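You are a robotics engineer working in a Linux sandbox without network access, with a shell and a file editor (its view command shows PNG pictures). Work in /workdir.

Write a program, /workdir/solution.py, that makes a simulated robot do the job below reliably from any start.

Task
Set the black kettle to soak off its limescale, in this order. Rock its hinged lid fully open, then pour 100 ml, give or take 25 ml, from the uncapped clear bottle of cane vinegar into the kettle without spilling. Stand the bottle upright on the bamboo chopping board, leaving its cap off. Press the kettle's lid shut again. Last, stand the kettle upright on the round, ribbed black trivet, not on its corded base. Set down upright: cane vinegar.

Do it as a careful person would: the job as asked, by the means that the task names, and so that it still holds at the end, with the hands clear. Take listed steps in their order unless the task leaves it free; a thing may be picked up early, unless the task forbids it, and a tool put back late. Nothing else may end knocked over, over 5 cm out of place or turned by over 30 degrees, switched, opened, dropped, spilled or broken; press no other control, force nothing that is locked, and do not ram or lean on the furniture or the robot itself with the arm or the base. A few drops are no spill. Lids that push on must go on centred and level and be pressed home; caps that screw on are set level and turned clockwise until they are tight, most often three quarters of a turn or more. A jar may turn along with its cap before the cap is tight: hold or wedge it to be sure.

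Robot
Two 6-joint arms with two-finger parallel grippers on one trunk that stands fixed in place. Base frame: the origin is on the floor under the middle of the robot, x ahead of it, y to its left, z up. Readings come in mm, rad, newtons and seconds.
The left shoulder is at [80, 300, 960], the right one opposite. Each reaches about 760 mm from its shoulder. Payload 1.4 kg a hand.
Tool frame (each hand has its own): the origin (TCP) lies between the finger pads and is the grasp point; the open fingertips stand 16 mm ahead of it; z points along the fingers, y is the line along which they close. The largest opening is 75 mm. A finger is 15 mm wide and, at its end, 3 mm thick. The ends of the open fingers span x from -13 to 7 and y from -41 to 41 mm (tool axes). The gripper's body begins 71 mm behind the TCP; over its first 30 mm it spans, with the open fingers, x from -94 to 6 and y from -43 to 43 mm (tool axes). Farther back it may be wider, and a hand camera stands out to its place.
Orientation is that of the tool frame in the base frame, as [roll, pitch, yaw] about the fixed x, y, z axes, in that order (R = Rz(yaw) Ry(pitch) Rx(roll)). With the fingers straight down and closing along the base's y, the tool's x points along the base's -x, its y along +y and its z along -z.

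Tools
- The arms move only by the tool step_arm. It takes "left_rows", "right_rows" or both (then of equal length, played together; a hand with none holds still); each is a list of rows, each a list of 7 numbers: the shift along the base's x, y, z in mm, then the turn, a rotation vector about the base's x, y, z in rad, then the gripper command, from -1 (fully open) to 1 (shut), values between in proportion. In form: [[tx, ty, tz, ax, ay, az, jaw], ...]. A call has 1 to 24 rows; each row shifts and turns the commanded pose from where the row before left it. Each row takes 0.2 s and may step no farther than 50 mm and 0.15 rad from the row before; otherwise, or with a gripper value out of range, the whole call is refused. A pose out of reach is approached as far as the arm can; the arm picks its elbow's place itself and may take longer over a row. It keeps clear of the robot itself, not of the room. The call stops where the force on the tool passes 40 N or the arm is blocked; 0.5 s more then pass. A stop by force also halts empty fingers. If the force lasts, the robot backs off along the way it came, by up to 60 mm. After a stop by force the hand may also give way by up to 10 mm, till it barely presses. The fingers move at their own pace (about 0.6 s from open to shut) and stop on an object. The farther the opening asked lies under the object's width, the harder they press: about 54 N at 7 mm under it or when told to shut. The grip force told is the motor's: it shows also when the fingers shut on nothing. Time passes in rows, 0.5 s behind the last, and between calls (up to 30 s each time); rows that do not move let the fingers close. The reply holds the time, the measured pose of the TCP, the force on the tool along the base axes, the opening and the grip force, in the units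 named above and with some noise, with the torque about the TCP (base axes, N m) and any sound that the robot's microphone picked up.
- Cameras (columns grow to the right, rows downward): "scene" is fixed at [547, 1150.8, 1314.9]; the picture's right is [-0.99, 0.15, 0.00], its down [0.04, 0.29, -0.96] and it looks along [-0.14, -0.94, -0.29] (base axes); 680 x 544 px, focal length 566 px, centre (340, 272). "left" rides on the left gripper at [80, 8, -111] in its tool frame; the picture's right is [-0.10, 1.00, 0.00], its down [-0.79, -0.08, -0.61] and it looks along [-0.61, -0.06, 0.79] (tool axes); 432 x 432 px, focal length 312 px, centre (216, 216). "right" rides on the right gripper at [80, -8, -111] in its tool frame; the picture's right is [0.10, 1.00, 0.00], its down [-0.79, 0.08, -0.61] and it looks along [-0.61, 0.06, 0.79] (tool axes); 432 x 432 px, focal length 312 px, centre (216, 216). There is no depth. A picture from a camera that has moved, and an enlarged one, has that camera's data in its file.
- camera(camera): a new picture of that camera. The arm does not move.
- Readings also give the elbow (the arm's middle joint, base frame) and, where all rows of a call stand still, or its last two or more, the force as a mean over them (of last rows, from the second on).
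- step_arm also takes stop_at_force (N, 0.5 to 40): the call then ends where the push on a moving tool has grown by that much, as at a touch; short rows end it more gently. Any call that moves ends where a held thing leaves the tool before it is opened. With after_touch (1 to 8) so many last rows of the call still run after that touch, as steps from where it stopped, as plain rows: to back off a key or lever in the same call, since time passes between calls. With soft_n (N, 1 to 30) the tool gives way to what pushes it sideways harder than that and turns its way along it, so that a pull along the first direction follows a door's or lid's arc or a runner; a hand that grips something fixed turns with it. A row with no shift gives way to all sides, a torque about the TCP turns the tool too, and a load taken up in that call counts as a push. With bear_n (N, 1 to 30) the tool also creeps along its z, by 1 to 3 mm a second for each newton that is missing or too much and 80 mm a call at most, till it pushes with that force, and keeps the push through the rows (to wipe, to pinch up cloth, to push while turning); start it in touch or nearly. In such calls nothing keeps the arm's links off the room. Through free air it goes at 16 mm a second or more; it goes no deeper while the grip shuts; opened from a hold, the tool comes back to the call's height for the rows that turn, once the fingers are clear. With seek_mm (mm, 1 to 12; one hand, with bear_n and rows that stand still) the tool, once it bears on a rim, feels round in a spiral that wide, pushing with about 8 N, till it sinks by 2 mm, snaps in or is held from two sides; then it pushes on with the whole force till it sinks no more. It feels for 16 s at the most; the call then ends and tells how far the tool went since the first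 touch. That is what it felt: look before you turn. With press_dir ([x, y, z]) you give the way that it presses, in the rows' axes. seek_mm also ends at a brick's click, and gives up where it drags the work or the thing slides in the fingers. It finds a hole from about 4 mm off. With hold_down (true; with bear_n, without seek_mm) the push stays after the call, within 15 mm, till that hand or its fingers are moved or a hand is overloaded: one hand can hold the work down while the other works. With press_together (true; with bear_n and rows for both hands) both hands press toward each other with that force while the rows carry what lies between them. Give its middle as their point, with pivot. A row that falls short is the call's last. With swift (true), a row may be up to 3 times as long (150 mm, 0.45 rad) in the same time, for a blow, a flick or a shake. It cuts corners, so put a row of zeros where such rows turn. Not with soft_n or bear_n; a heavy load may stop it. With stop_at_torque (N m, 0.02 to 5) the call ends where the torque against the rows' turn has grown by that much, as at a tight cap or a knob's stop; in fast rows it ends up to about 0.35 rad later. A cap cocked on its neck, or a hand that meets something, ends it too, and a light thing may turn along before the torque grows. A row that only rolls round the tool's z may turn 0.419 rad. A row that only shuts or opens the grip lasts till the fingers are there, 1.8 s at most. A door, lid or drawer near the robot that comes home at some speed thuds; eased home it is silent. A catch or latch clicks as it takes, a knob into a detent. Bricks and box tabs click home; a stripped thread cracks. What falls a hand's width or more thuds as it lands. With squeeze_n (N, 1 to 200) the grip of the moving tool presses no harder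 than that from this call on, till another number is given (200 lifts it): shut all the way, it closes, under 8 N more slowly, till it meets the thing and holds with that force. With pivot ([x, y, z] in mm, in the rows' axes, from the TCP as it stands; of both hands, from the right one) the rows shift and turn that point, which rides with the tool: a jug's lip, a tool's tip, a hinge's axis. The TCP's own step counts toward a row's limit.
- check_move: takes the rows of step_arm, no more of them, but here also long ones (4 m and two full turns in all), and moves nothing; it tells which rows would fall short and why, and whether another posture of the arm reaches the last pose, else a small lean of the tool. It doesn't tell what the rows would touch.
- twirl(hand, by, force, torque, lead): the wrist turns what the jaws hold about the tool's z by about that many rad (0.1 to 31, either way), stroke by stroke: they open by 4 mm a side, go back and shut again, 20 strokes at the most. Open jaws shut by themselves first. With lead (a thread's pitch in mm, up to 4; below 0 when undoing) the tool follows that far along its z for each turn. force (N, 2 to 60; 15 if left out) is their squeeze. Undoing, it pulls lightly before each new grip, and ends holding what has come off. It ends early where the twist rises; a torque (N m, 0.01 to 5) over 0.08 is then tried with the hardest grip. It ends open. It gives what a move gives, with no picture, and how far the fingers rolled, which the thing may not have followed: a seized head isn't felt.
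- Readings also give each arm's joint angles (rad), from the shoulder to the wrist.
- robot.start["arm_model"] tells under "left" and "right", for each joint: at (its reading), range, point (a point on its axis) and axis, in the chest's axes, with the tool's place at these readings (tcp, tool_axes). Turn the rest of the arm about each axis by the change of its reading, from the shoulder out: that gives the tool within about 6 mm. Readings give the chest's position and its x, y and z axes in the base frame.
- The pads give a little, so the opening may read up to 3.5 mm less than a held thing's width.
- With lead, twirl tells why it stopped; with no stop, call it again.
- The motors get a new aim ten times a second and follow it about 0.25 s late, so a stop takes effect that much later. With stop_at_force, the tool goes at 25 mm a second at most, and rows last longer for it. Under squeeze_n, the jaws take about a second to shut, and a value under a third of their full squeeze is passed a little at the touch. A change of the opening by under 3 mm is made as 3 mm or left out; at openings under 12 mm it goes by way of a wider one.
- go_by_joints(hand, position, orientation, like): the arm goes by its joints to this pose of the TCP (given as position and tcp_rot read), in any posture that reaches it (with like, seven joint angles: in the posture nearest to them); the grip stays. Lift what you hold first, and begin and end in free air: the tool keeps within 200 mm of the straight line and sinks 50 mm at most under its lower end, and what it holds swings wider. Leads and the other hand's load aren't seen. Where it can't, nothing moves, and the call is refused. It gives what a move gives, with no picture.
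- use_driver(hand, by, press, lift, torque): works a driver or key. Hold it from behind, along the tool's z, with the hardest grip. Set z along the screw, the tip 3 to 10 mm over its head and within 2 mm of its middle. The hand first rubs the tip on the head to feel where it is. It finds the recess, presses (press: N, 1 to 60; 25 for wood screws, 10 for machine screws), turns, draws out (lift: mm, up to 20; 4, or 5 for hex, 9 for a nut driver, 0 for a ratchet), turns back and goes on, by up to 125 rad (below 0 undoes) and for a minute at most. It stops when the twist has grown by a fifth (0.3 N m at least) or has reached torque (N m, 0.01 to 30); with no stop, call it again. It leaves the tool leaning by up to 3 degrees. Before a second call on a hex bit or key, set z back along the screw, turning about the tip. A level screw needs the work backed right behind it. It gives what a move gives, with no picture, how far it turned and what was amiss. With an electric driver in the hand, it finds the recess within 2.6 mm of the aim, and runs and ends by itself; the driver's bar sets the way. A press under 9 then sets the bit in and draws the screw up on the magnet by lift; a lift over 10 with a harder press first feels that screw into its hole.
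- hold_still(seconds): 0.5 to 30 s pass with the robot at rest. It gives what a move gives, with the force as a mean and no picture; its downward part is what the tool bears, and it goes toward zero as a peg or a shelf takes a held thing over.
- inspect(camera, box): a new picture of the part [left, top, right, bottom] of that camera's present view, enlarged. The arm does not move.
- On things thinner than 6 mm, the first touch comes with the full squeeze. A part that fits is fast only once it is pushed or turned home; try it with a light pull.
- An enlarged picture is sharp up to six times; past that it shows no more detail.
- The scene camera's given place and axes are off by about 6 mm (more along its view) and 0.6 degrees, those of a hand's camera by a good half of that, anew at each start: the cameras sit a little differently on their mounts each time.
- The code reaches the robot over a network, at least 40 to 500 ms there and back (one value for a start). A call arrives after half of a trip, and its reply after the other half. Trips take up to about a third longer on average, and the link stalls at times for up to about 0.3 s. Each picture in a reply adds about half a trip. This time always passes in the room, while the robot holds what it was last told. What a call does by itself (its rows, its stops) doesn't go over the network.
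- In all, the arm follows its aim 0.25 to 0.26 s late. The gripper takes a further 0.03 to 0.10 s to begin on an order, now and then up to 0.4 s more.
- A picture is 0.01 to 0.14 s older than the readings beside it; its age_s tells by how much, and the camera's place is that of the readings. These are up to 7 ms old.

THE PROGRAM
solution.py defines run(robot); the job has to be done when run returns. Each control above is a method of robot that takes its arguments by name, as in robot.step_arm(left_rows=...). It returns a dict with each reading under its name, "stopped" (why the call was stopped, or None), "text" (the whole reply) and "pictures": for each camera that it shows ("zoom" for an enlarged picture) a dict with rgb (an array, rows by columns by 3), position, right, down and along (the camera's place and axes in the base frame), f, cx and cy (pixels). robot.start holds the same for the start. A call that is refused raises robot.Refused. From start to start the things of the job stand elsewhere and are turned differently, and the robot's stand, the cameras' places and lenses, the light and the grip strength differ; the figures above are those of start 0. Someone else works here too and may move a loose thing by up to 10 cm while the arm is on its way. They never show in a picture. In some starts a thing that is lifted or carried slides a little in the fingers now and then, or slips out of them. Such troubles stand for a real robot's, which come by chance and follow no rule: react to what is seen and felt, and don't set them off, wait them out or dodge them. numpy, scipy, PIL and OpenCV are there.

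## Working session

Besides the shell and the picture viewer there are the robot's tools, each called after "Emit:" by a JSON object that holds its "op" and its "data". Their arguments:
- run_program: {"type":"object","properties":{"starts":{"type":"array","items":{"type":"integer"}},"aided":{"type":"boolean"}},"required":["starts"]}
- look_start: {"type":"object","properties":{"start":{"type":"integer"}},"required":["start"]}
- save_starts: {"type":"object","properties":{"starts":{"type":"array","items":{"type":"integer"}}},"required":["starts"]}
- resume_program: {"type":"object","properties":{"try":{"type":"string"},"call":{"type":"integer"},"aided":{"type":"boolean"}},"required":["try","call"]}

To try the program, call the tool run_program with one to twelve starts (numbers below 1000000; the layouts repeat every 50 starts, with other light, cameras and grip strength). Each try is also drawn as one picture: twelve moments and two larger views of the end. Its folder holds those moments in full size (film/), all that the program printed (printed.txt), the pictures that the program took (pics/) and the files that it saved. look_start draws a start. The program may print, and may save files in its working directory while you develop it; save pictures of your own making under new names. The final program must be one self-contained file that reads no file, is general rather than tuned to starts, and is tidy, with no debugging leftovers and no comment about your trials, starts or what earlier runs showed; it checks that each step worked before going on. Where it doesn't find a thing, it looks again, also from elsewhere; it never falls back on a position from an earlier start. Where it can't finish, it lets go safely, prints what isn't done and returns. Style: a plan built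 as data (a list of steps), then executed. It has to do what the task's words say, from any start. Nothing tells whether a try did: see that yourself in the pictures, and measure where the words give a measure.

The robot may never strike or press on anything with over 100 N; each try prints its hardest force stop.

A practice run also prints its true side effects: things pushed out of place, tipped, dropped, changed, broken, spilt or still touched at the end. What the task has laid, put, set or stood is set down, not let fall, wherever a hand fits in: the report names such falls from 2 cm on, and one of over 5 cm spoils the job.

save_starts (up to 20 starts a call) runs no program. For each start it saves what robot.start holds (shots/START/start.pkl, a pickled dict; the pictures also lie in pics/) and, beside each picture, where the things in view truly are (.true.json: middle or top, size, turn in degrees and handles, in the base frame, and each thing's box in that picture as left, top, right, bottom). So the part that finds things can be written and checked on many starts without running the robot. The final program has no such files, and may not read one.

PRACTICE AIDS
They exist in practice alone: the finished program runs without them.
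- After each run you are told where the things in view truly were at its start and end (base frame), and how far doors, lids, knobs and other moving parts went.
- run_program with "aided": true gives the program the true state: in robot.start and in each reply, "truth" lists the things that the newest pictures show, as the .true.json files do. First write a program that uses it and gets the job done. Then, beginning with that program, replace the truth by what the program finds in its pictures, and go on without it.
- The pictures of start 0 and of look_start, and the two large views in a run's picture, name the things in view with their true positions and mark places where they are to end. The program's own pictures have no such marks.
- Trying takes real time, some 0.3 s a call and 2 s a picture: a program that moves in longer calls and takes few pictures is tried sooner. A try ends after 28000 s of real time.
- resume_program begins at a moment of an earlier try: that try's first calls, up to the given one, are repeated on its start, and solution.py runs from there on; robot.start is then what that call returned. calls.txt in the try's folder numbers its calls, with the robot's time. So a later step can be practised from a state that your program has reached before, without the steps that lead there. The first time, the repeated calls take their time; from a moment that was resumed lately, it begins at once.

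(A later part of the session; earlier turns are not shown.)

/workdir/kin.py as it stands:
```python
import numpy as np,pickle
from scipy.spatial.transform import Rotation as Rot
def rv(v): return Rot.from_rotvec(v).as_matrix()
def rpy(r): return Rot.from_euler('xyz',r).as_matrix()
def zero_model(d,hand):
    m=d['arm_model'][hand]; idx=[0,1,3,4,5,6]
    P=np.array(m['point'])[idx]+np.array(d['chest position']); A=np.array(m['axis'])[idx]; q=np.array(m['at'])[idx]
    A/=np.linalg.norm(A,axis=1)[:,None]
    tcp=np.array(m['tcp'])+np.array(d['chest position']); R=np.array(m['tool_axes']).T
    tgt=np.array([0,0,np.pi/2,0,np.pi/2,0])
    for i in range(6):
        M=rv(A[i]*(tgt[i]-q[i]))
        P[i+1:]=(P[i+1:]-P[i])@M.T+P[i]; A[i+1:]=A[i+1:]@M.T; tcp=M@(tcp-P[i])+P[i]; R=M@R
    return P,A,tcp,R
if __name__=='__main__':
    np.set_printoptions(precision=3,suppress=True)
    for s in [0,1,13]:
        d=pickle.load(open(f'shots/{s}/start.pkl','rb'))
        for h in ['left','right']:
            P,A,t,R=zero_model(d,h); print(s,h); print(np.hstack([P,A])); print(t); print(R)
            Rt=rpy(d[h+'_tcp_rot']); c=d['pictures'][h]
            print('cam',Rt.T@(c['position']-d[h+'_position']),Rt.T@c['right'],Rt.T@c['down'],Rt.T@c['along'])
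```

```bash
cd /workdir; cat src/kin.py src/vis.py src/things.py src/dev5.py
```

```text
import contextlib
import copy
import itertools
from dataclasses import dataclass

import cv2
import numpy as np
from scipy.optimize import least_squares
from scipy.spatial.transform import Rotation

X, Y, Z = np.eye(3)
BASE = {"left": np.array([60.0, 300.0, 960.0]), "right": np.array([60.0, -300.0, 960.0])}
UPPER, FORE, FORE_RISE, WRIST, HAND, HAND_OFFSET = 264.0, 245.0, 60.0, 74.0, 166.3, 44.0
LOW = np.array([-2.55, -1.536, 0.035, -1.536, -1.536, -2.059])
HIGH = np.array([2.55, 2.059, 3.054, 1.536, 1.536, 2.059])
TOOL_AT_REST = np.array([[0.0, 0, 1], [0, 1, 0], [-1, 0, 0]])


def turn(vector):
    return cv2.Rodrigues(np.asarray(vector, float))[0]


def rotvec(matrix):
    return Rotation.from_matrix(matrix).as_rotvec()


def unit(v):
    return np.asarray(v, float) / np.linalg.norm(v)


def heading(angle):
    return np.array([np.cos(angle), np.sin(angle), 0.0])


def wrap(angle):
    return (angle + np.pi) % (2 * np.pi) - np.pi


def aim(yaw, pitch, roll=0.0):
    """Tool axes for fingers that point along a heading, pitched down and rolled (degrees)."""
    yaw, pitch, roll = np.radians([yaw, pitch, roll])
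    return turn(Z * yaw) @ turn(Y * pitch) @ turn(X * roll) @ TOOL_AT_REST


def chain(hand, q):
    """Points on the six joint axes, the axes, and the tool's position and axes."""
    r1 = turn(Z * q[0])
    shoulder = BASE[hand] + r1 @ (20 * X)
    r2 = r1 @ turn(Y * q[1])
    elbow = shoulder + r2 @ (UPPER * Z)
    r3 = r2 @ turn(Y * (q[2] - np.pi / 2))
    wrist = elbow + r3 @ (FORE * X + FORE_RISE * Z)
    r4 = r3 @ turn(Y * q[3])
    knuckle = wrist + r4 @ (WRIST * X)
    r5 = r4 @ turn(Z * q[4])
    rot = r5 @ turn(X * q[5]) @ TOOL_AT_REST
    tcp = knuckle + rot @ (HAND_OFFSET * X + HAND * Z)
    points = np.array([BASE[hand], shoulder, elbow, wrist, knuckle, knuckle])
    return points, np.array([Z, r1[:, 1], r1[:, 1], r1[:, 1], r4[:, 2], r5[:, 0]]), tcp, rot


def forward(hand, q):
    return chain(hand, q)[2:]


def inverse(hand, tcp, rot):
    """Joint angles for a tool pose, and the least room that is left to a limit (rad; below 0: out of reach)."""
    knuckle = tcp - rot @ (HAND_OFFSET * X + HAND * Z) - BASE[hand]
    q0 = np.arctan2(knuckle[1], knuckle[0])
    r1 = turn(Z * q0)
    local = r1.T @ rot
    q4 = np.arcsin(np.clip(local[1, 2], -1, 1))
    slope = np.arctan2(-local[2, 2], local[0, 2])
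    out = np.hypot(knuckle[0], knuckle[1]) - 20 - WRIST * np.cos(slope)
    up = knuckle[2] + WRIST * np.sin(slope)
    fore, span = np.hypot(FORE, FORE_RISE), np.hypot(out, up)
    bend = np.arccos(np.clip((span ** 2 - UPPER ** 2 - fore ** 2) / (2 * UPPER * fore), -1, 1))
    q1 = np.arctan2(out, up) - np.arctan2(fore * np.sin(bend), UPPER + fore * np.cos(bend))
    q2 = bend + np.arctan2(FORE_RISE, FORE)
    q3 = wrap(slope - (q1 + q2 - np.pi / 2))
    rest = (turn(Y * slope) @ turn(Z * q4)).T @ local @ TOOL_AT_REST.T
    q = np.array([q0, q1, q2, q3, q4, np.arctan2(rest[2, 1], rest[1, 1])])
    stretch = (UPPER + fore - 6 - span) / 100
    return q, min((q - LOW).min(), (HIGH - q).min(), stretch)


# ---------------------------------------------------------------- pictures and model fitting

def frame(rot=np.eye(3), position=(0, 0, 0)):
    matrix = np.eye(4)
    matrix[:3, :3], matrix[:3, 3] = rot, position
    return matrix


def carry(matrix, points):
    return np.asarray(points) @ matrix[:3, :3].T + matrix[:3, 3]


def nudged(pose, step, about=(0, 0, 0)):
    """A pose shifted by step[:3] and turned by step[3:6] round one of its own points (world axes)."""
    rot, centre = turn(step[3:6]), carry(pose, about)
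    return frame(rot, centre - rot @ centre + step[:3]) @ pose


def ring(radius, height, count=48, centre=(0, 0)):
    a = np.arange(count) * 2 * np.pi / count
    return np.c_[centre[0] + radius * np.cos(a), centre[1] + radius * np.sin(a), np.full(count, height)]


class Picture:
    """A picture with its camera's pose; 'layers' holds the maps that edges and lines are sought in."""

    MIXES = {"grey": (1, 1, 1), "blue": (-5.5, -0.5, 4.5), "glass": (4, -5, 4)}

    def __init__(self, data, pose=None):
        u, _, vt = np.linalg.svd(np.c_[data["right"], data["down"], data["along"]])
        self.rgb, self.pose = data["rgb"], frame(u @ vt, data["position"]) if pose is None else pose
        self.f, self.centre = data["f"], np.array([data["cx"] - 0.5, data["cy"] - 0.5])
        self.seen = np.ones(self.rgb.shape[:2], np.float32)
        light = self.rgb.astype(np.float32) + 14
        light /= light.mean((0, 1))
        self.light = light / cv2.GaussianBlur(light.mean(2), (0, 0), 14)[..., None]
        self.layers = {}

    def layer(self, name, blur):
        if (name, blur) not in self.layers:
            self.layers[name, blur] = cv2.GaussianBlur(self.light @ np.float32(self.MIXES[name]) / 3, (0, 0), blur)
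        return self.layers[name, blur]

    def pixels(self, local):
        return self.centre + self.f * local[..., :2] / np.maximum(local[..., 2:], 5.0)

    def project(self, points):
        return self.pixels(carry(np.linalg.inv(self.pose), points))

    def hide(self, parts):
        """Count as unseen what convex parts, given in the camera's axes, cover."""
        hidden = np.zeros(self.seen.shape, np.uint8)
        for part in parts:
            cv2.fillConvexPoly(hidden, cv2.convexHull(self.pixels(part).round().astype(np.int32)), 1)
        self.seen = self.seen * (1 - cv2.dilate(hidden, np.ones((9, 9))))


def sample(image, pixels, border=cv2.BORDER_REPLICATE):
    flat = np.ascontiguousarray(pixels, np.float32).reshape(-1, 2)
    padded = np.zeros((len(flat) // 512 + 1, 512, 2), np.float32)
    padded.reshape(-1, 2)[:len(flat)] = flat
    values = cv2.remap(image, padded, None, cv2.INTER_LINEAR, borderMode=border)
    return values.reshape(-1, *image.shape[2:])[:len(flat)].reshape(*pixels.shape[:-1], *image.shape[2:])


def outline(parts, local_of, step):
    """Points on the joint outline of convex parts: (point, a point farther along it, part number).

    The outside lies to the same side of each pair. local_of takes a part's points to camera axes.
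    """
    hulls, found = [], []
    for k, part in enumerate(parts):
        local = local_of(part)
        flat = (1000 * local[:, :2] / np.maximum(local[:, 2:], 5.0)).astype(np.float32)
        order = cv2.convexHull(flat, returnPoints=False)[:, 0]
        hulls.append(flat[order])
        corners = part[np.r_[order, order[0]]]
        run = np.r_[0, np.cumsum(np.linalg.norm(np.diff(corners, axis=0), axis=1))]
        at = np.arange(step[k] / 2, run[-1], step[k])
        pair = [np.stack([np.interp(at + d, run, c, period=run[-1]) for c in corners.T], 1) for d in (0, 1.0, -1.0)]
        found.append(np.c_[pair[0], pair[0] + (pair[1] - pair[2]) / 2, np.full(len(at), k)])
    found = np.vstack(found)
    local = local_of(found[:, :3])
    flat, keep = 1000 * local[:, :2] / np.maximum(local[:, 2:], 5.0), local[:, 2] > 30
    for k, hull in enumerate(hulls):
        side = np.roll(hull, -1, 0) - hull
        side /= np.linalg.norm(side, axis=1, keepdims=True) + 1e-9
        offset = flat[:, None] - hull
        depth = (side[:, 0] * offset[..., 1] - side[:, 1] * offset[..., 0]).min(1)
        keep &= (found[:, 6] == k) | (depth < -200 / local[:, 2])
    return found[keep, :3], found[keep, 3:6], found[keep, 6].astype(int)


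class Marks:
    """Model points to be matched: each is an edge (width 0) or a line of some width (mm) in a layer."""

    def __init__(self, points, onward, layer="grey", width=0.0, contrast=0.5, moving=None, signed=True, weight=1.0):
        self.points, self.onward, self.layer, self.width, self.contrast = points, onward, layer, width, contrast
        self.signed, self.weight = signed, weight
        self.moving = np.zeros(len(points), bool) if moving is None else moving


def evidence(picture, marks, pixels, normals, width, blur):
    """How well each pixel shows the mark: 1 for the expected contrast or more, 0 for none."""
    image = picture.layer(marks.layer, blur)
    if marks.width:
        out = normals * (0.5 * width + 1.2 * blur + 0.4)
        middle = sample(image, pixels)
        rise = np.minimum(middle - sample(image, pixels + out), middle - sample(image, pixels - out))
    else:
        out = normals * (1.2 * blur)
        rise = sample(image, pixels + out) - sample(image, pixels - out)
    return (rise if marks.signed else np.abs(rise)) / marks.contrast


def placed(picture, marks, to_camera):
    """Pixels, normals and pixels per mm of marks; to_camera holds the fixed and the moving part's transform."""
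    both = np.stack([marks.points, marks.onward])
    local = np.where(marks.moving[:, None], carry(to_camera[1], both), carry(to_camera[0], both))
    here, there = picture.pixels(local)
    along = there - here
    along /= np.linalg.norm(along, axis=1, keepdims=True) + 1e-9
    return here, np.c_[along[:, 1], -along[:, 0]], picture.f / np.maximum(local[0, :, 2], 5.0)


def fit(sightings, start, spread, reaches=(6, 4, 2.5, 1.5, 1.5)):
    """Least-squares fit of parameters to pictures, with a Gaussian prior round zero.

    A sighting is (picture, marks_of, pose_of): pose_of(x) gives the thing's transforms to the camera, and
    marks_of(transforms) its marks. Returns the parameters, the share of marks matched in each picture,
    and the parameters' covariance. Reaches are in thousandths of a radian times five, or pixels if more.
    """
    x, spread = np.array(start, float), np.asarray(spread, float)
    for reach in reaches:
        matches, shares = [], []
        for picture, marks_of, pose_of in sightings:
            to_camera, hits, tried = pose_of(x), 0, 0
            for marks in marks_of(to_camera):
                if not len(marks.points):
                    continue
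                pixels, normals, scale = placed(picture, marks, to_camera)
                span = max(2.0, reach * np.median(scale))
                shifts = np.linspace(-span, span, 2 * int(np.ceil(span * 2)) + 1)
                probes = pixels[:, None] + shifts[:, None] * normals[:, None]
                seen = sample(picture.seen, probes, cv2.BORDER_CONSTANT) > 0.99
                score = seen * evidence(picture, marks, probes, normals[:, None],
                                        (marks.width * scale)[:, None, None], 0.9)
                peak = np.zeros_like(score)
                peak[:, 1:-1] = (score[:, 1:-1] >= score[:, :-2]) & (score[:, 1:-1] > score[:, 2:]) & seen[:, 2:] & seen[:, :-2]
                best = np.argmax(peak * np.tanh(np.maximum(score, 0)) * (1 - 0.5 * (shifts / span) ** 2), 1)
                best, rows = np.clip(best, 1, len(shifts) - 2), np.arange(len(best))
                a, b, c = (score[rows, best + d] for d in (-1, 0, 1))
                offset = shifts[best] + (shifts[1] - shifts[0]) * np.clip(0.5 * (a - c) / (a - 2 * b + c - 1e-9), -1, 1)
                weight = peak[rows, best] * np.clip(b, 0, 1) * (b > 0.25)
                tried += seen[:, len(shifts) // 2].sum()
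                hits += ((weight > 0) & (np.abs(offset) < np.maximum(1.2, 1.3 * scale))).sum()
                matches.append((picture, marks, pose_of, pixels + offset[:, None] * normals, normals, weight,
                                span, np.hypot(0.6, 0.6 * scale)))
            shares.append(hits / max(tried, 25))

        def misses(x):
            poses = {id(m[2]): None for m in matches}
            for m in matches:
                if poses[id(m[2])] is None:
                    poses[id(m[2])] = m[2](x)
            return np.concatenate([((placed(m[0], m[1], poses[id(m[2])])[0] - m[3]) * m[4]).sum(1) for m in matches])

        if not matches:
            return x, [0.0] * len(sightings), np.diag(spread ** 2)
        weight, noise = np.concatenate([m[5] for m in matches]), np.concatenate([m[7] for m in matches])
        span = np.concatenate([np.full(len(m[5]), m[6]) for m in matches])
        miss = misses(x)
        slopes = np.stack([(misses(x + 0.01 * d) - miss) * 100 for d in np.diag(spread)], 1)
        step = np.zeros(len(x))
        for width in (1.0, 0.6, 0.4, 0.3):
            w = weight / noise ** 2 / (1 + ((miss + slopes @ step) / np.maximum(width * span, 0.6)) ** 2) ** 2
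            normal = slopes.T @ (slopes * w[:, None]) + np.eye(len(x))
            step = -np.linalg.solve(normal, slopes.T @ (w * miss) + x / spread)
        x = x + step * spread
    return x, shares, np.linalg.inv(normal) * np.outer(spread, spread)


def scan(picture, all_marks, to_camera, changes, blur):
    """The mean evidence for a thing's marks under each of many rigid changes, given in the camera's axes."""
    scores = []
    for marks in (marks for marks in all_marks if len(marks.points)):
        _, normals, scale = placed(picture, marks, to_camera)
        local = np.where(marks.moving[:, None], carry(to_camera[1], marks.points), carry(to_camera[0], marks.points))
        parts = []
        for part in np.array_split(changes.astype(np.float32), len(changes) // 2000 + 1):
            pixels = picture.pixels(local.astype(np.float32) @ part[:, :3, :3].transpose(0, 2, 1) + part[:, None, :3, 3])
            seen = sample(picture.seen, pixels, cv2.BORDER_CONSTANT)
            found = np.tanh(evidence(picture, marks, pixels, normals, (marks.width * scale)[:, None], blur))
            parts.append((seen * np.maximum(found, -0.3)).mean(1) / (0.5 + 0.5 * seen.mean(1)))
        scores.append(np.concatenate(parts))
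    return np.average(scores, 0, [marks.weight for marks in all_marks if len(marks.points)])


# ---------------------------------------------------------------- the things of the job

COUNTER = 900.0
HINGE, KNOB, LID_OPEN = np.array([58.0, 0, 199]), np.array([-16.0, 0, 222]), np.radians(82)
HANDLE = np.array([[55, 0, 178], [96, 0, 182.3], [111.3, 0, 176], [120.6, 0, 162], [122.6, 0, 139],
                   [127, 0, 70], [121.4, 0, 55], [109.6, 0, 46], [70, 0, 35]])
SWITCH = heading(np.radians(-61.5))
RIM, LIP, LEDGE = 196.0, 203.0, 18.0
RIB_PITCH = 20.4
LEAST_SHARE = 0.45


def lid_frame(angle):
    return nudged(np.eye(4), np.r_[0, 0, 0, 0, angle, 0], HINGE)


def turned_part(*profile, count=48, centre=(0, 0)):
    return np.vstack([ring(radius, height, count, centre) for radius, height in profile])


class Thing:
    """Something that stands upright. Its origin is the middle of its foot; 'pose' is where it was last seen,
    and 'doubt' (mm) is 0 once a hand has looked at it there."""

    name, middle, size, grain, has_front = "", 0.0, 0.0, 0.0, False

    def __init__(self):
        self.pose, self.lid, self.doubt = None, 0.0, 0.0
        self.picture, self.share = None, 0.0

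    def at(self, pose, lid=0.0):
        other = copy.copy(self)
        other.pose, other.lid = pose, lid
        return other

    def place(self):
        return self.pose[:3, 3]

    def yaw(self):
        return np.arctan2(self.pose[1, 0], self.pose[0, 0])

    def moved(self, x):
        return nudged(self.pose, np.r_[x[0], x[1], 0, 0, 0, x[2]])

    def seen_from(self, camera, x=np.zeros(4)):
        fixed = np.linalg.inv(camera) @ self.moved(x)
        return fixed, fixed @ lid_frame(self.lid + x[3])

    def genuine(self, picture):
        return True

    def posts(self):
        """Upright cylinders that enclose the thing: x, y, top, radius."""
        own = np.array(self.own_posts(), float)
        return np.c_[carry(self.pose, own[:, :3]), own[:, 3]]


class Kettle(Thing):
    """Its x axis points to the handle, where the lid's hinge is too."""

    name, middle, size, grain, has_front = "kettle", 135.0, 190.0, 6.0, True

    def __init__(self):
        super().__init__()
        k = np.arange(160) + 0.5
        height, a = 1 - k / 80, k * np.pi * (3 - 5 ** 0.5)
        ball = 11.2 * np.c_[np.sqrt(1 - height ** 2) * np.cos(a), np.sqrt(1 - height ** 2) * np.sin(a), height]
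        pot = turned_part((76, 0), (78.4, 2.5), (78.6, 14), (73.9, 65), (69.4, 105), (58.6, 195), count=64)
        spout = np.array([[-82.3, 2, 195], [-82.3, -2, 195], [-53, 27, 195], [-53, -27, 195], [-63, 0, 161],
                          [-56, 22, 170], [-56, -22, 170]])
        lever = np.array([SWITCH * r + np.cross(Z, SWITCH) * s + Z * z
                          for r in (95, 119) for s in (-11, 11) for z in (19.5, 25.5)])
        dome = turned_part((58.6, 197.5), (58.6, 200.8), (50, 204.4), (23, 208.4), (8, 210.3))
        dome[:, 0] = np.maximum(dome[:, 0], -38)
        cap = turned_part((7, 217), (11.5, 219), (12.5, 222), (11.4, 224.8), (7, 226.7), count=24, centre=KNOB[:2])
        stem = turned_part((5.1, 207), (5.1, 219), count=16, centre=KNOB[:2])
        self.body = [pot, spout, lever] + [np.vstack([a + ball, b + ball]) for a, b in zip(HANDLE, HANDLE[1:])]
        self.cover = [dome, cap, stem]

    def marks(self, to_camera):
        swing = np.linalg.inv(to_camera[0]) @ to_camera[1]
        parts = self.body + [carry(swing, part) for part in self.cover]
        steps = [5.0, 3.5, 3.0] + [5.0] * (len(self.body) - 3) + [4.0, 2.0, 2.0]
        points, onward, part = outline(parts, lambda p: carry(to_camera[0], p), steps)
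        moving, back = part >= len(self.body), np.linalg.inv(swing)
        points[moving], onward[moving] = carry(back, points[moving]), carry(back, onward[moving])
        return [Marks(points, onward, moving=moving)]

    def round_marks(self, to_camera):
        points, onward, _ = outline([self.body[0]], lambda p: carry(to_camera[0], p), [7.0])
        return [Marks(points, onward)]

    def own_posts(self):
        lid = carry(lid_frame(self.lid), np.vstack([ring(46, 204, 10), [[0, 0, 205]]]))
        return [[0, 0, 200, 62], [0, 0, 150, 69], [0, 0, 80, 78], [-68, 0, 196, 15], [75, 0, 192, 12],
                [98, 0, 193, 12], [118, 0, 178, 13], [126, 0, 135, 12], [*(107 * SWITCH[:2]), 27, 17],
                [*carry(lid_frame(self.lid), KNOB + 5 * Z), 12], *[[*(p + 13 * np.sin(self.lid) * Z), 13] for p in lid]]


class Bottle(Thing):
    """Clear glass: known by the tint of its outline, the label's blue stripes and the white ring on its neck."""

    name, middle, size, grain = "bottle", 100.0, 135.0, 3.0

    def __init__(self):
        super().__init__()
        self.body = [turned_part((26, 0), (29, 4), (29, 116), (27.2, 126), (22.9, 140), (13.7, 166)),
                     turned_part((13.1, 160), (13.1, LIP))]

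    def marks(self, to_camera):
        points, onward, _ = outline(self.body, lambda p: carry(to_camera[0], p), [3.5, 3.5])
        label = (points[:, 2] > 25) & (points[:, 2] < 105)
        glass = ~label & (np.abs(points[:, 2] - 183) > 5)
        found = [Marks(points[glass], onward[glass], "glass", contrast=0.14),
                 Marks(points[label][::2], onward[label][::2], contrast=0.35, signed=False, weight=0.4)]
        eye = np.linalg.inv(to_camera[0])[:3, 3]
        for radius, height, layer, width, contrast, arcs in ((29.2, 98.8, "blue", 3.4, 0.45, (0, np.pi)),
                                                             (29.2, 31.4, "blue", 3.4, 0.45, (0,)),
                                                             (15.8, 183.0, "grey", 2.5, 0.3, (0,))):
            a = np.concatenate([arc + np.linspace(-1.15, 1.15, 17) for arc in arcs]) + np.arctan2(eye[1], eye[0])
            arc, ahead = (np.c_[radius * np.cos(b), radius * np.sin(b), np.full(len(a), height)] for b in (a, a + 0.03))
            found.append(Marks(arc, ahead, layer, width, contrast, weight=len(arcs) * 0.8))
        return found

    round_marks = marks

    def own_posts(self):
        return [[0, 0, 135, 29], [0, 0, 160, 23], [0, 0, LIP, 16]]


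class Trivet(Thing):
    """A dark ring, told from the kettle's corded base by its ribs."""

    name, middle, size, grain = "trivet", 12.0, 130.0, 5.0

    def marks(self, to_camera):
        hoop = turned_part((87.5, 10), (90, 12), (90, 16), (87.5, LEDGE), count=64)
        points, onward, _ = outline([hoop], lambda p: carry(to_camera[0], p), [5.0])
        return [Marks(points, onward, contrast=0.4)]

    round_marks = marks

    def genuine(self, picture):
        grid = np.mgrid[-64:65:2, -64:65:2].reshape(2, -1).T.astype(float)
        grid = grid[np.hypot(*grid.T) < 64]
        pixels = picture.project(carry(self.pose, np.c_[grid, np.full(len(grid), 15.0)]))
        grey = sample(picture.layer("grey", 0.6), pixels)
        across = np.array([heading(a)[:2] for a in np.arange(0, np.pi, 0.04)])
        waves = np.exp(2j * np.pi * (across @ grid.T) / RIB_PITCH)
        return 2 * np.abs((waves - waves.mean(1, keepdims=True)) @ grey).max() / len(grid) > 0.08

    def own_posts(self):
        return [[0, 0, LEDGE, 90]]

import pickle, traceback
PEEK=True
def kaxis(T): return np.array(T['kettle']['centre'][:2])-28*heading(np.radians(T['kettle']['yaw']))[:2]
NOTES=[]
def out(*a): NOTES.append(' '.join(str(v) for v in a))
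class DevLink(Link):
    def __init__(s, robot):
        super().__init__(robot); s.log = [('start', {}, dict(robot.start), {})]; s.n = 0; s.job=None
    def call(s, name, **kw):
        r = super().call(name, **kw); s.n += 1
        if r.get('stopped') or 'out of reach' in r['text']: out('  !!', s.n, r.get('stopped') or 'out of reach')
        if 'heard' in r['text']: out('  heard', s.n, [l for l in r['text'].split('\n') if 'heard' in l])
        s.log.append((name, kw, dict(r), {}))
        return r
    def mark(s, tag=''):
        j=s.job; st={'job':{k:v for k,v in j.__dict__.items() if k not in ('link','scene','left','right','eyes','kettle','trivet','bottle','things','trivet_sighting')}}
        st['ts']=j.trivet_sighting.pose if j.trivet_sighting else None
        for k in ('left','right','kettle','trivet','bottle'): st[k]={a:b for a,b in getattr(j,k).__dict__.items() if a not in ('link','body','cover','picture','load')}
        for a,e in j.eyes.items(): st['eye'+a.hand]={k:v for k,v in e.__dict__.items() if k not in ('link','arm')}
        st['scene']=j.scene.whole.pose; w=dict(s.start['pictures']['scene']); w['rgb']=w['rgb'].shape; st['whole']=w
        s.log[-1][3]['state']=pickle.dumps(st); out('MARK', s.n, 't', s.state['t'], tag)
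    def save(s):
        o = []
        for name, kw, r, cmd in s.log:
            r = dict(r); r['pictures'] = {c: {k: (cv2.imencode('.png', v)[1] if k == 'rgb' else v) for k, v in p.items()} for c, p in (r.get('pictures') or {}).items()}
            o.append((name, kw, r, cmd))
        pickle.dump(o, open('log.pkl', 'wb')); open('notes.txt','w').write('\n'.join(NOTES)+'\n')
    def truth(s):
        T = {}
        for _, _, r, _ in s.log:
            for x in r.get('truth') or []: T[x['name'] + ('_top' if 'top' in x else '')] = x
        return T
    def err(s,t):
        T=s.truth(); k={'bottle':'cane vinegar bottle'}.get(t.name,t.name)
        if k not in T: return ''
        c=kaxis(T) if k=='kettle' else T[k]['centre'][:2]
        return f"err {(t.place()[:2]-c).round()} tilt {T[k]['tilt']}"+(' yaw %.0f lid %.0f/%s'%(np.degrees(wrap(t.yaw()-np.radians(T[k]['yaw']))),np.degrees(t.lid),T.get('kettle lid',{}).get('now')) if k=='kettle' else '')
    def overlay(s,pic,tc,thing):
        im=cv2.resize((255*(pic.rgb/255.)**.75).astype(np.uint8),None,fx=1.5,fy=1.5,interpolation=cv2.INTER_CUBIC)
        h=cv2.resize(pic.seen,im.shape[1::-1])<.5; im[h]=im[h]*0.8+np.array([0,0,50])
        for m,c in zip(thing.marks(tc),[(255,0,0),(255,128,0),(255,255,0),(255,255,0),(255,0,255)]):
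            if len(m.points):
                for p in placed(pic,m,tc)[0]: cv2.circle(im,tuple(int(round(v)) for v in np.clip((p+.5)*1.5-.5,-999,2999)),1,c,-1)
        cv2.imwrite('o%03d_%s.jpg'%(s.n,thing.name),im[:,:,::-1])
    def peek(s,P,half=150):
        s.job.scene.zoom(np.asarray(P)+np.array([(a,0,b) for a in (-1,1) for b in (-1,1)])*half)
    def note(s,tag,*a):
        if tag=='look':
            pic,tc,t,x,spread,share=a; s.overlay(pic,tc,t)
            out('   look',s.n,t.name,'share %.2f'%share,'x',(x/spread).round(1),s.err(t.at(t.moved(x[6:]),t.lid+x[9])))
        elif tag=='seat':
            pic,tc,t,x,share=a; s.overlay(pic,tc,t); out('   seat',s.n,'share %.2f'%share,x[:3].round(1),np.degrees(x[3:]).round(1))
        elif tag=='survey':
            for t in a[0]: out('   survey',s.n,t.name,'%.2f'%t.share,t.place().round(),s.err(t)); s.overlay(t.picture,t.seen_from(s.job.scene.whole.pose),t)
        elif tag=='trivet':
            f,t=a; out('   trivet',s.n,f and ('%.2f'%f.share,(f.place()-t.place()).round()))
            if f: s.overlay(f.picture,f.seen_from(f.picture.pose),f)
        elif tag in ('pinch','down'):
            say(a[0],tag)
            if PEEK and tag=='down': s.peek((a[0].pose()@a[0].load.seat)[:3,3]+80*Z,130); t=a[0].load.thing; out('     ',s.err(t.at(a[0].pose()@a[0].load.seat)),'foot %.0f'%(a[0].pose()@a[0].load.seat)[2,3])
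        elif tag=='weigh':
            g,pn,tr=a; W=g@tr/(pn@tr); m=(W[0::2]+W[1::2])/2
            out('   weigh',s.n,'%.3f sd %.3f'%(m.mean(),m.std(ddof=1)),'joints',(g[:,1:4]/pn[1:4]).mean(0),'band %.2f'%((W[0::2]-W[1::2]).mean()/2))
        elif tag=='tip':
            arm,held,tilt=a; say(arm,'tip %.1f at %.2f'%(tilt,tilt_of(arm.pose()@held)))
            if PEEK:
                s.peek(s.job.kettle.place()+Z*230,170); b=s.truth().get('cane vinegar bottle')
                if b: out('     true tilt',b['tilt'],'err',(carry(arm.pose()@held,101.5*Z)-b['centre']).round())
        elif tag=='trouble': out('TROUBLE',s.n,traceback.format_exc()[-600:]); s.call('camera',camera='scene')
        else: out('  ',tag,s.n,*[np.round(v,2) if isinstance(v,(float,np.ndarray)) else v for v in a])
def say(a, tag=''):
    e = a.pose(); g = a.goal
    out('  ',tag,a.link.n, 't', a.link.state['t'], 'p', e[:3, 3].round(), 'off', (e - g)[:3, 3].round(1), np.degrees(rotvec(e[:3, :3] @ g[:3, :3].T)).round(1), 'lag %.0f' % apart(a.read(), a.order)[0], 'gap', a.reading('finger_gap'),'ofs',np.degrees(a.offsets).round(1))
def main(d,j,first=0,last=99):
    for words,step in PLAN[first:last]:
        if not carry_out(j,words,step): print('NOT DONE',words); return
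        d.mark(step.__name__)
def run(robot):
    np.set_printoptions(precision=2, suppress=True, linewidth=220)
    d = DevLink(robot); st=pickle.loads(STATE) if 'STATE' in globals() else None
    if st: w=st['whole']; w['rgb']=np.zeros(w['rgb'],np.uint8); d.start={'pictures':{'scene':w}}
    j=d.job=Job(d)
    if st:
        j.__dict__.update(st['job']); j.scene.whole.pose=st['scene']
        for k in ('left','right','kettle','trivet','bottle'): getattr(j,k).__dict__.update(st[k])
        for a,e in j.eyes.items(): e.__dict__.update(st['eye'+a.hand])
        if st['ts'] is not None: j.trivet_sighting=j.trivet.at(st['ts'])
    try: main(d, j, *globals().get('STEPS',()))
    except Exception: traceback.print_exc(file=__import__('sys').stdout)
    finally: d.save()
```

```bash
cd /workdir; ls runs/025_start1 | head -80; sed -n 1,55p runs/025_start1/notes.txt | cut -c1-200
```

```text
calls.txt
film
film.png
log.pkl
notes.txt
o013_bottle.jpg
o013_kettle.jpg
o013_trivet.jpg
o015_trivet.jpg
o017_kettle.jpg
o019_kettle.jpg
o022_kettle.jpg
o033_kettle.jpg
o035_kettle.jpg
o038_kettle.jpg
o047_kettle.jpg
o049_kettle.jpg
o052_kettle.jpg
o060_kettle.jpg
o076_bottle.jpg
o078_bottle.jpg
o081_bottle.jpg
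o087_bottle.jpg
o089_trivet.jpg
o096_bottle.jpg
o099_bottle.jpg
o102_bottle.jpg
o105_bottle.jpg
o113_bottle.jpg
o125_bottle.jpg
o127_kettle.jpg
o140_bottle.jpg
o140_kettle.jpg
o140_trivet.jpg
o142_trivet.jpg
o144_kettle.jpg
o146_bottle.jpg
o148_bottle.jpg
o151_bottle.jpg
o158_bottle.jpg
o170_bottle.jpg
o172_kettle.jpg
o185_bottle.jpg
o185_kettle.jpg
o185_trivet.jpg
o187_trivet.jpg
o189_kettle.jpg
o191_bottle.jpg
o193_bottle.jpg
o197_bottle.jpg
o206_bottle.jpg
o218_bottle.jpg
o220_kettle.jpg
o238_bottle.jpg
o238_kettle.jpg
o238_trivet.jpg
o240_trivet.jpg
o242_kettle.jpg
o244_kettle.jpg
o247_kettle.jpg
o257_kettle.jpg
o259_kettle.jpg
o262_kettle.jpg
o271_kettle.jpg
o274_bottle.jpg
o276_bottle.jpg
o279_bottle.jpg
o287_bottle.jpg
o299_bottle.jpg
o301_kettle.jpg
o316_bottle.jpg
o316_kettle.jpg
o316_trivet.jpg
o318_trivet.jpg
o320_kettle.jpg
o322_kettle.jpg
o327_kettle.jpg
o334_kettle.jpg
o336_kettle.jpg
o339_kettle.jpg
MARK 7 t 14.1 get_ready
   survey 13 kettle 0.65 [ 512. -242.  900.] err [-9. -2.] tilt 0 yaw 2 lid -1/-0.0
   survey 13 bottle 0.84 [661. 137. 900.] err [-5.  0.] tilt 0
   survey 13 trivet 0.57 [504.  23. 900.] err [1. 0.] tilt 0
MARK 13 t 14.1 survey
   look 15 trivet share 0.97 x [ 0.9  1.1  1.2  0.4 -0.7 -0.3 -0.4  0.5 -0.   0. ] err [-4.  6.] tilt 0
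   look 17 kettle share 0.84 x [-0.6 -0.6  0.4 -0.3  1.2  0.8  0.8  0.4 -0.2  1. ] err [0. 2.] tilt 0 yaw 0 lid 1/-0.0
   errand 17 -2.51 [-4.65 55.94 -0.  ]
   look 19 kettle share 0.84 x [ 0.2  0.1  0.   0.   0.1 -0.1 -0.3 -0.6 -0.1 -0.4] err [-2. -2.] tilt 0 yaw 0 lid -0/-0.0
   look 22 kettle share 0.89 x [-0.2 -0.  -0.2 -0.  -0.1  0.  -0.   0.4 -0.2 -0.2] err [-2. -0.] tilt 0 yaw -0 lid -1/-0.0
   pinch 27 t 32.8 p [ 509. -257. 1124.] off [ 0.5  0.7 -0.7] [-0.1  0.2  0. ] lag 2 gap 22.6 ofs [ 0.6  1.8 -1.5  2.  -1.  -0.2]
   look 33 kettle share 0.93 x [ 0.3 -0.1 -0.2  0.  -0.8 -0.3  0.   0.1  0.5  0.2] err [-5.  6.] tilt 0 yaw -3 lid -0/-0.0
   errand 33 -1.27 [-0.05  0.84 -0.  ]
   look 35 kettle share 0.70 x [ 0.4 -0.5 -0.5  0.  -0.7 -0.3  0.9 -0.7  1.4 -0.1] err [1. 1.] tilt 0 yaw -0 lid -0/-0.0
   look 38 kettle share 0.80 x [-0.1  0.1  0.5 -0.3 -0.   0.  -0.2 -0.2  0.8 -0.3] err [0. 0.] tilt 0 yaw 1 lid -1/-0.0
   pinch 42 t 60.7 p [ 499. -189. 1123.] off [ 0.   1.2 -1.6] [0.1 0.3 0.2] lag 3 gap 22.6 ofs [ 0.9  1.5 -1.3  1.6 -2.3 -0.7]
   look 47 kettle share 0.76 x [-0.   0.7  0.4  0.6  0.1 -0.5  0.  -0.2  0.3  0.3] err [-1.  3.] tilt 0 yaw 1 lid -1/-0.0
   errand 47 -0.09 [ 0.11 -1.18  0.  ]
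MARK 47 t 71.0 turn_kettle
   errand 47 -0.09 [ 0.11 -1.18  0.  ]
   look 49 kettle share 0.75 x [ 0.2  0.3 -0.2  0.3  0.1 -0.4  0.5 -0.4  0.   0. ] err [2. 0.] tilt 0 yaw 1 lid -1/-0.0
   look 52 kettle share 0.81 x [-0.1  0.1 -0.4 -0.3 -0.  -0.  -0.6 -0.1  0.   0. ] err [ 0. -0.] tilt 0 yaw 1 lid -0/-0.0
   pinch 56 t 82.7 p [ 514. -167. 1122.] off [-0.1  1.3 -1.4] [-0.2  0.1  0.5] lag 4 gap 22.9 ofs [ 1.   2.1 -2.1  2.8 -2.2 -1.4]
   look 60 kettle share 0.72 x [ 0.3 -0.4 -0.6 -0.2  0.5  0.7 -0.1 -0.8 -0.7 -0.1] err [-1. -3.] tilt 0 yaw -0 lid 82/81.9
MARK 60 t 90.9 open_lid
   weigh 73 0.178 sd 0.067 joints [ 0.2   0.59 -0.07] band 1.13
MARK 73 t 117.7 weigh_empty_hand
   look 76 bottle share 0.81 x [-0.2 -1.9  0.1 -0.6 -0.1  0.3  0.5  0.3  0.   0. ] err [1. 4.] tilt 0
   look 78 bottle share 0.86 x [-0.1 -0.2 -0.4 -0.3 -0.1 -0.2 -0.3  0.3 -0.   0. ] err [-1.  6.] tilt 0
   look 81 bottle share 0.82 x [-0.   0.1  0.6  0.6  0.   0.1  0.9 -0.2 -0.   0. ] err [3. 5.] tilt 0
   pinch 84 t 138.6 p [ 670.  141. 1080.] off [ 0.9 -0.3  1.7] [0.1 0.  0.3] lag 5 gap 27.0 ofs [-0.2 -3.7  4.7 -4.8  0.2  0.8]
   seat 87 share 0.82 [-1.3 -0.1  1.3] [-0.   0.8  0. ]
   trivet 89 ('0.57', array([-7.,  0.,  0.]))
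   down 92 t 149.1 p [ 500.   30. 1091.] off [ 0.4  1.2 -4.3] [-0.1 -0.4  0.3] lag 3 gap 27.0 ofs [-0.2 -3.7  4.7 -4.8  0.2  0.8]
      err [ 3. 10.] tilt 1 foot 914
   look 96 bottle share 0.76 x [-0.  -0.8 -1.4 -1.3  0.   0.2 -0.4  0.2  0.   0. ] err [ 2. 10.] tilt 0
MARK 97 t 157.9 bottle_to_trivet
   look 99 bottle share 0.57 x [-0.   0.8  0.6  0.6 -0.   0.  -0.5 -0.3  0.   0. ] err [-5.  6.] tilt 0
   look 102 bottle share 0.67 x [ 0.   0.2 -0.   0.3  0.1  0.2  0.3  0.1 -0.   0. ] err [-2.  7.] tilt 0
   look 105 bottle share 0.73 x [ 0.1 -0.2 -0.  -0.1  0.1 -0.1  0.2 -0.1 -0.   0. ] err [-2.  6.] tilt 0
   pinch 109 t 173.4 p [ 498.   29. 1005.] off [ 1.1 -0.1 -0.3] [-0.3  0.  -0.1] lag 2 gap 56.7 ofs [ 1.1  2.4 -2.3  3.3 -1.8 -0.6]
   seat 113 share 0.76 [ 1.5 -0.2 -1.6] [-0.2  0.4  0.7]
   weigh 124 2.137 sd 0.092 joints [2.35 2.05 2.03] band 1.09
   seat 125 share 0.78 [ 0.  -0.2 -0. ] [-0.2  0.1  0.7]
   look 127 kettle share 0.32 x [-0.3 -0.2  0.1  0.2 -0.3 -0.1  0.5  1.2 -0.   0. ] err [4. 6.] tilt 0 yaw -0 lid 82/81.8
TROUBLE 128 Traceback (most recent call last):
  File "solution.py", line 1455, in carry_out
    step(job)
    ~~~~^^^^^
  File "solution.py", line 1413, in pour
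    reached = self.tip(tilt_keeping(wish) + self.tilt_error)
  File "solution.py", line 1381, in tip
    if np.linalg.norm(self.eyes[arm].measure(kettle, 8.0, 0.05, 0.05)[1][:2]) > 18:
                      ~~~~~~~~~~~~~~~~~~~~~~^^^^^^^^^^^^^^^^^^^^^^^^^
  File "solution.py", line 863, in measure
```

```bash
cd /workdir; R=runs/025_start1; python3 mont.py v/a.png 3 520 0.9 $R/o127_kettle.jpg $R/o172_kettle.jpg $R/o220_kettle.jpg $R/o140_kettle.jpg $R/o185_kettle.jpg $R/o238_kettle.jpg; cat mont.py; sed -n 120,240p $R/calls.txt | cut -c1-150 | sed -n '1,18p;50,62p;98,116p'
```

```text
import sys,numpy as np,cv2
# mont.py out cols size gamma files...
out,cols,size,g=sys.argv[1],int(sys.argv[2]),int(sys.argv[3]),float(sys.argv[4]); ims=[]
for f in sys.argv[5:]:
    im=cv2.imread(f); s=size/im.shape[0]; im=cv2.resize(im,None,fx=s,fy=s,interpolation=cv2.INTER_AREA if s<1 else cv2.INTER_CUBIC)
    im=(255*(im/255.)**g).astype(np.uint8); cv2.putText(im,f.split('/')[-1][:-4],(3,14),0,0.5,(0,255,255),1); ims.append(im)
W=max(i.shape[1] for i in ims); H=max(i.shape[0] for i in ims)
ims=[np.pad(i,((0,H-i.shape[0]),(0,W-i.shape[1]),(0,0))) for i in ims]
while len(ims)%cols: ims.append(ims[0]*0)
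cv2.imwrite(out,np.vstack([np.hstack(ims[i:i+cols]) for i in range(0,len(ims),cols)]))
120 189.4 s step_arm
121 191.4 s step_arm
122 193.4 s step_arm
123 195.4 s step_arm
124 197.3 s step_arm
125 197.4 s camera
126 201.6 s step_arm
127 201.6 s camera
128 206.8 s step_arm
129 206.8 s camera
130 208.1 s step_arm
131 209.1 s step_arm
132 209.8 s step_arm
133 211.8 s step_arm
134 211.9 s inspect
135 213.4 s step_arm
136 215.6 s step_arm
137 220.8 s step_arm
169 263.4 s step_arm
170 263.4 s camera
171 267.4 s step_arm
172 267.4 s camera
173 272.2 s step_arm
174 272.2 s camera
175 273.5 s step_arm
176 274.4 s step_arm
177 275.2 s step_arm
178 277.4 s step_arm
179 277.5 s inspect
180 279.4 s step_arm
181 281.6 s step_arm
217 331.8 s step_arm
218 331.9 s camera
219 335.8 s step_arm
220 335.9 s camera
221 340.6 s step_arm
222 340.7 s camera
223 341.9 s step_arm
224 342.9 s step_arm
225 343.7 s step_arm
226 345.7 s step_arm
227 345.8 s inspect
228 347.2 s step_arm
229 349.4 s step_arm
230 354.6 s step_arm
231 354.7 s inspect
232 354.9 s inspect
233 355.1 s inspect
234 355.8 s inspect
235 356.1 s inspect
```

View /workdir/v/a.png

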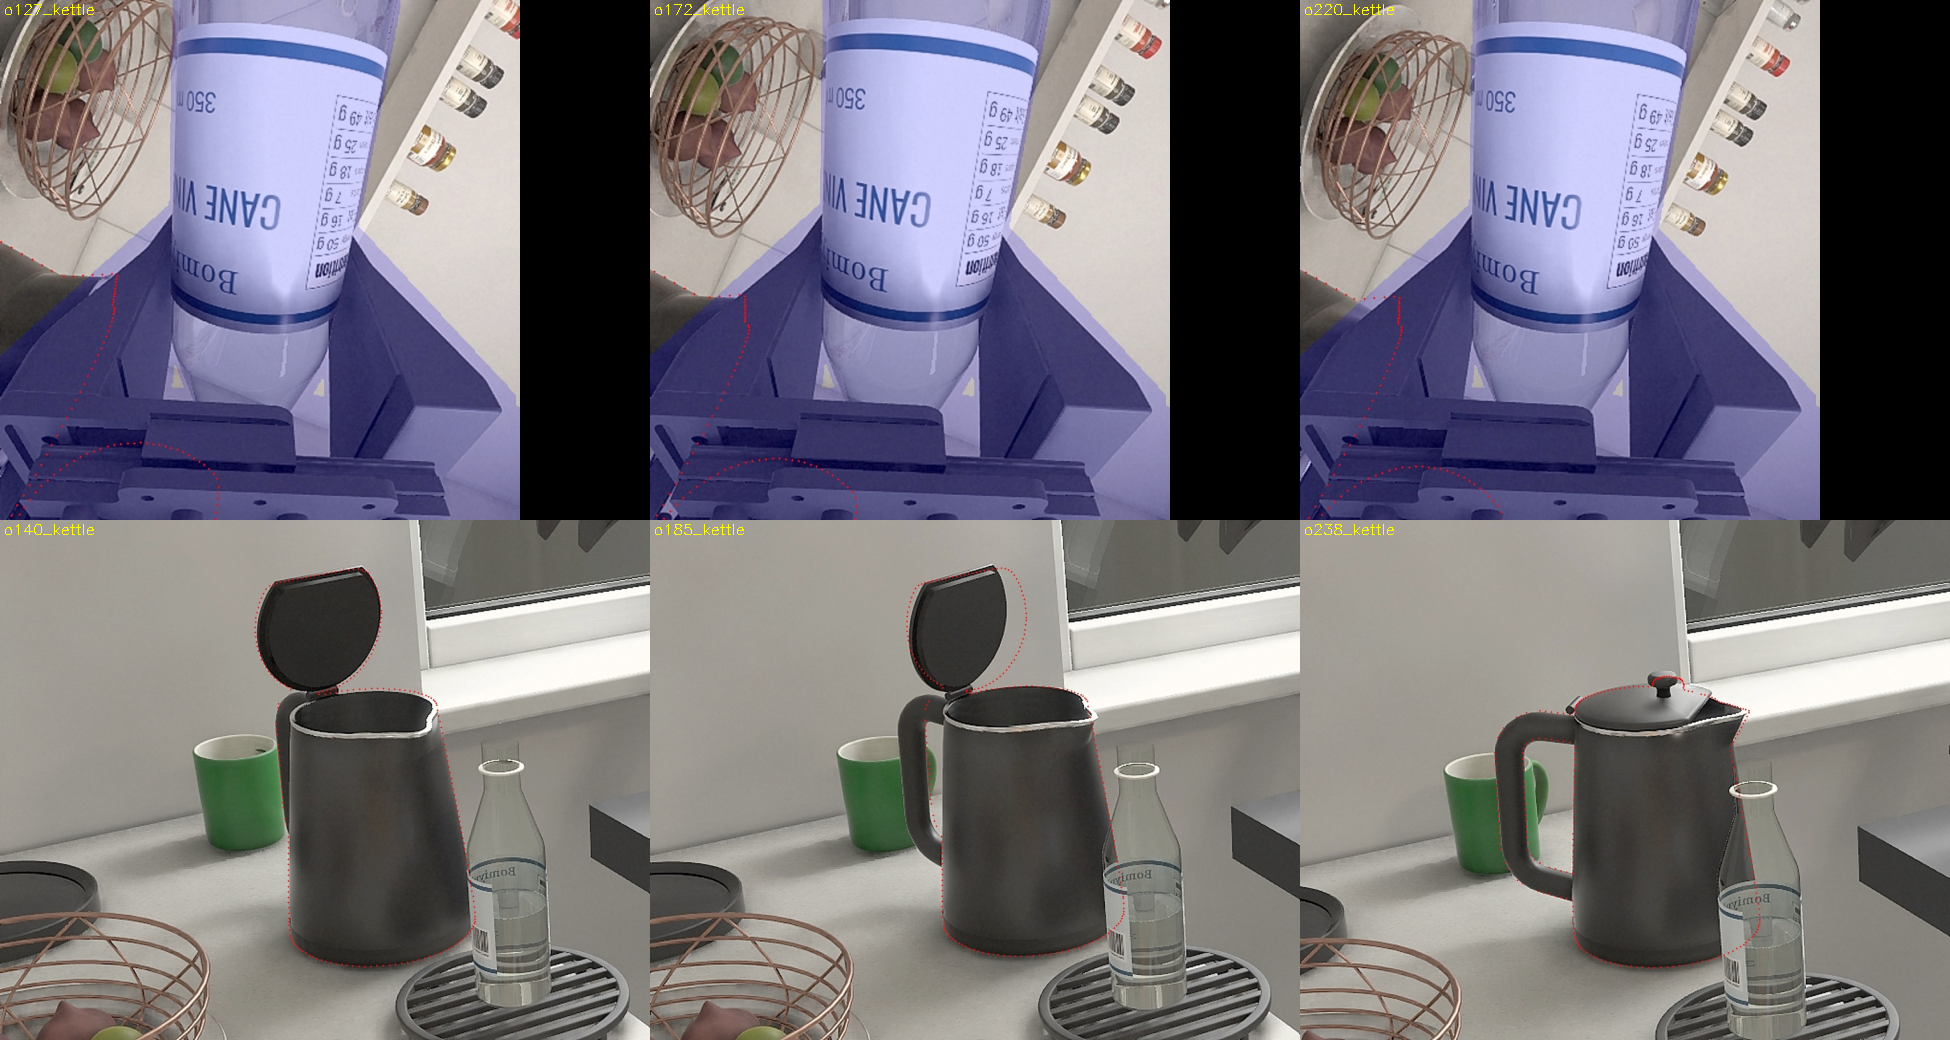

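```bash
cd /workdir; cat lg.py; cat off.py | head -40; cat res.py
```

```text
exec(open('/workdir/src/kin.py').read())
import pickle,glob,json,sys
np.set_printoptions(precision=2,suppress=True,linewidth=200)
def load(run):
    f=glob.glob(f'/workdir/runs/{run}*/log.pkl')[0]
    L=pickle.load(open(f,'rb'))
    for name,kw,r,cmd in L:
        for p in r['pictures'].values(): p['rgb']=cv2.imdecode(p['rgb'],1)
    return L
def proj(p,P):
    v=np.asarray(P,float)-p['position']; z=v@p['along']
    return np.stack([p['cx']+p['f']*(v@p['right'])/z,p['cy']+p['f']*(v@p['down'])/z],-1)
def loadp(path):
    L=pickle.load(open(f'/workdir/runs/{path}/log.pkl','rb'))
    for name,kw,r,cmd in L:
        for p in r['pictures'].values(): p['rgb']=cv2.imdecode(p['rgb'],1)
    return L
def truthof(L,upto=None):
    T={}
    for n,kw,r,c in L[:upto]:
        for x in r.get('truth') or []: T[x['name']+('_top' if 'top' in x else '')]=x
    return T
def pics(L): return [(i,kw.get('camera',c),c,p) for i,(n,kw,r,cmd) in enumerate(L) for c,p in r['pictures'].items()]
def gam(im,g=0.6): return (255*(im/255.)**g).astype(np.uint8)
def save(f,im): cv2.imwrite('/workdir/v/'+f,im[:,:,::-1])
exec(open('lg.py').read())
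for f in ['vis','arm','things','eyes']: exec(open(f'src/{f}.py').read())
def overlay(pic,tc,thing):
    k=2 if pic.rgb.shape[0]<500 else 1.5
    im=cv2.resize(gam(pic.rgb,.75),None,fx=k,fy=k,interpolation=cv2.INTER_CUBIC); im[cv2.resize(pic.seen,im.shape[1::-1])<.5]//=2
    for m,c in zip(thing.marks(tc),[(255,0,0),(255,128,0),(255,255,0),(255,255,0),(255,0,255)]):
        if len(m.points):
            for p in placed(pic,m,tc)[0]: cv2.circle(im,tuple(int(round(v)) for v in np.clip((p+.5)*k-.5,-999,2999)),1,c,-1)
    return im
def kaxis(T): return np.array(T['kettle']['centre'][:2])-28*heading(np.radians(T['kettle']['yaw']))[:2]
def tile(ims,cols,h=500):
    ims=[cv2.resize(i,(int(i.shape[1]*h/i.shape[0]),h),interpolation=cv2.INTER_AREA) for i in ims]; W=max(i.shape[1] for i in ims)
    ims=[np.pad(i,((0,0),(0,W-i.shape[1]),(0,0))) for i in ims]
    while len(ims)%cols: ims.append(ims[0]*0)
    return np.vstack([np.hstack(ims[i:i+cols]) for i in range(0,len(ims),cols)])
import pickle,sys
L=pickle.load(open(f'/workdir/runs/{sys.argv[1]}/log.pkl','rb'))
print('STATE=',repr(L[int(sys.argv[2])][3]['state']))
```

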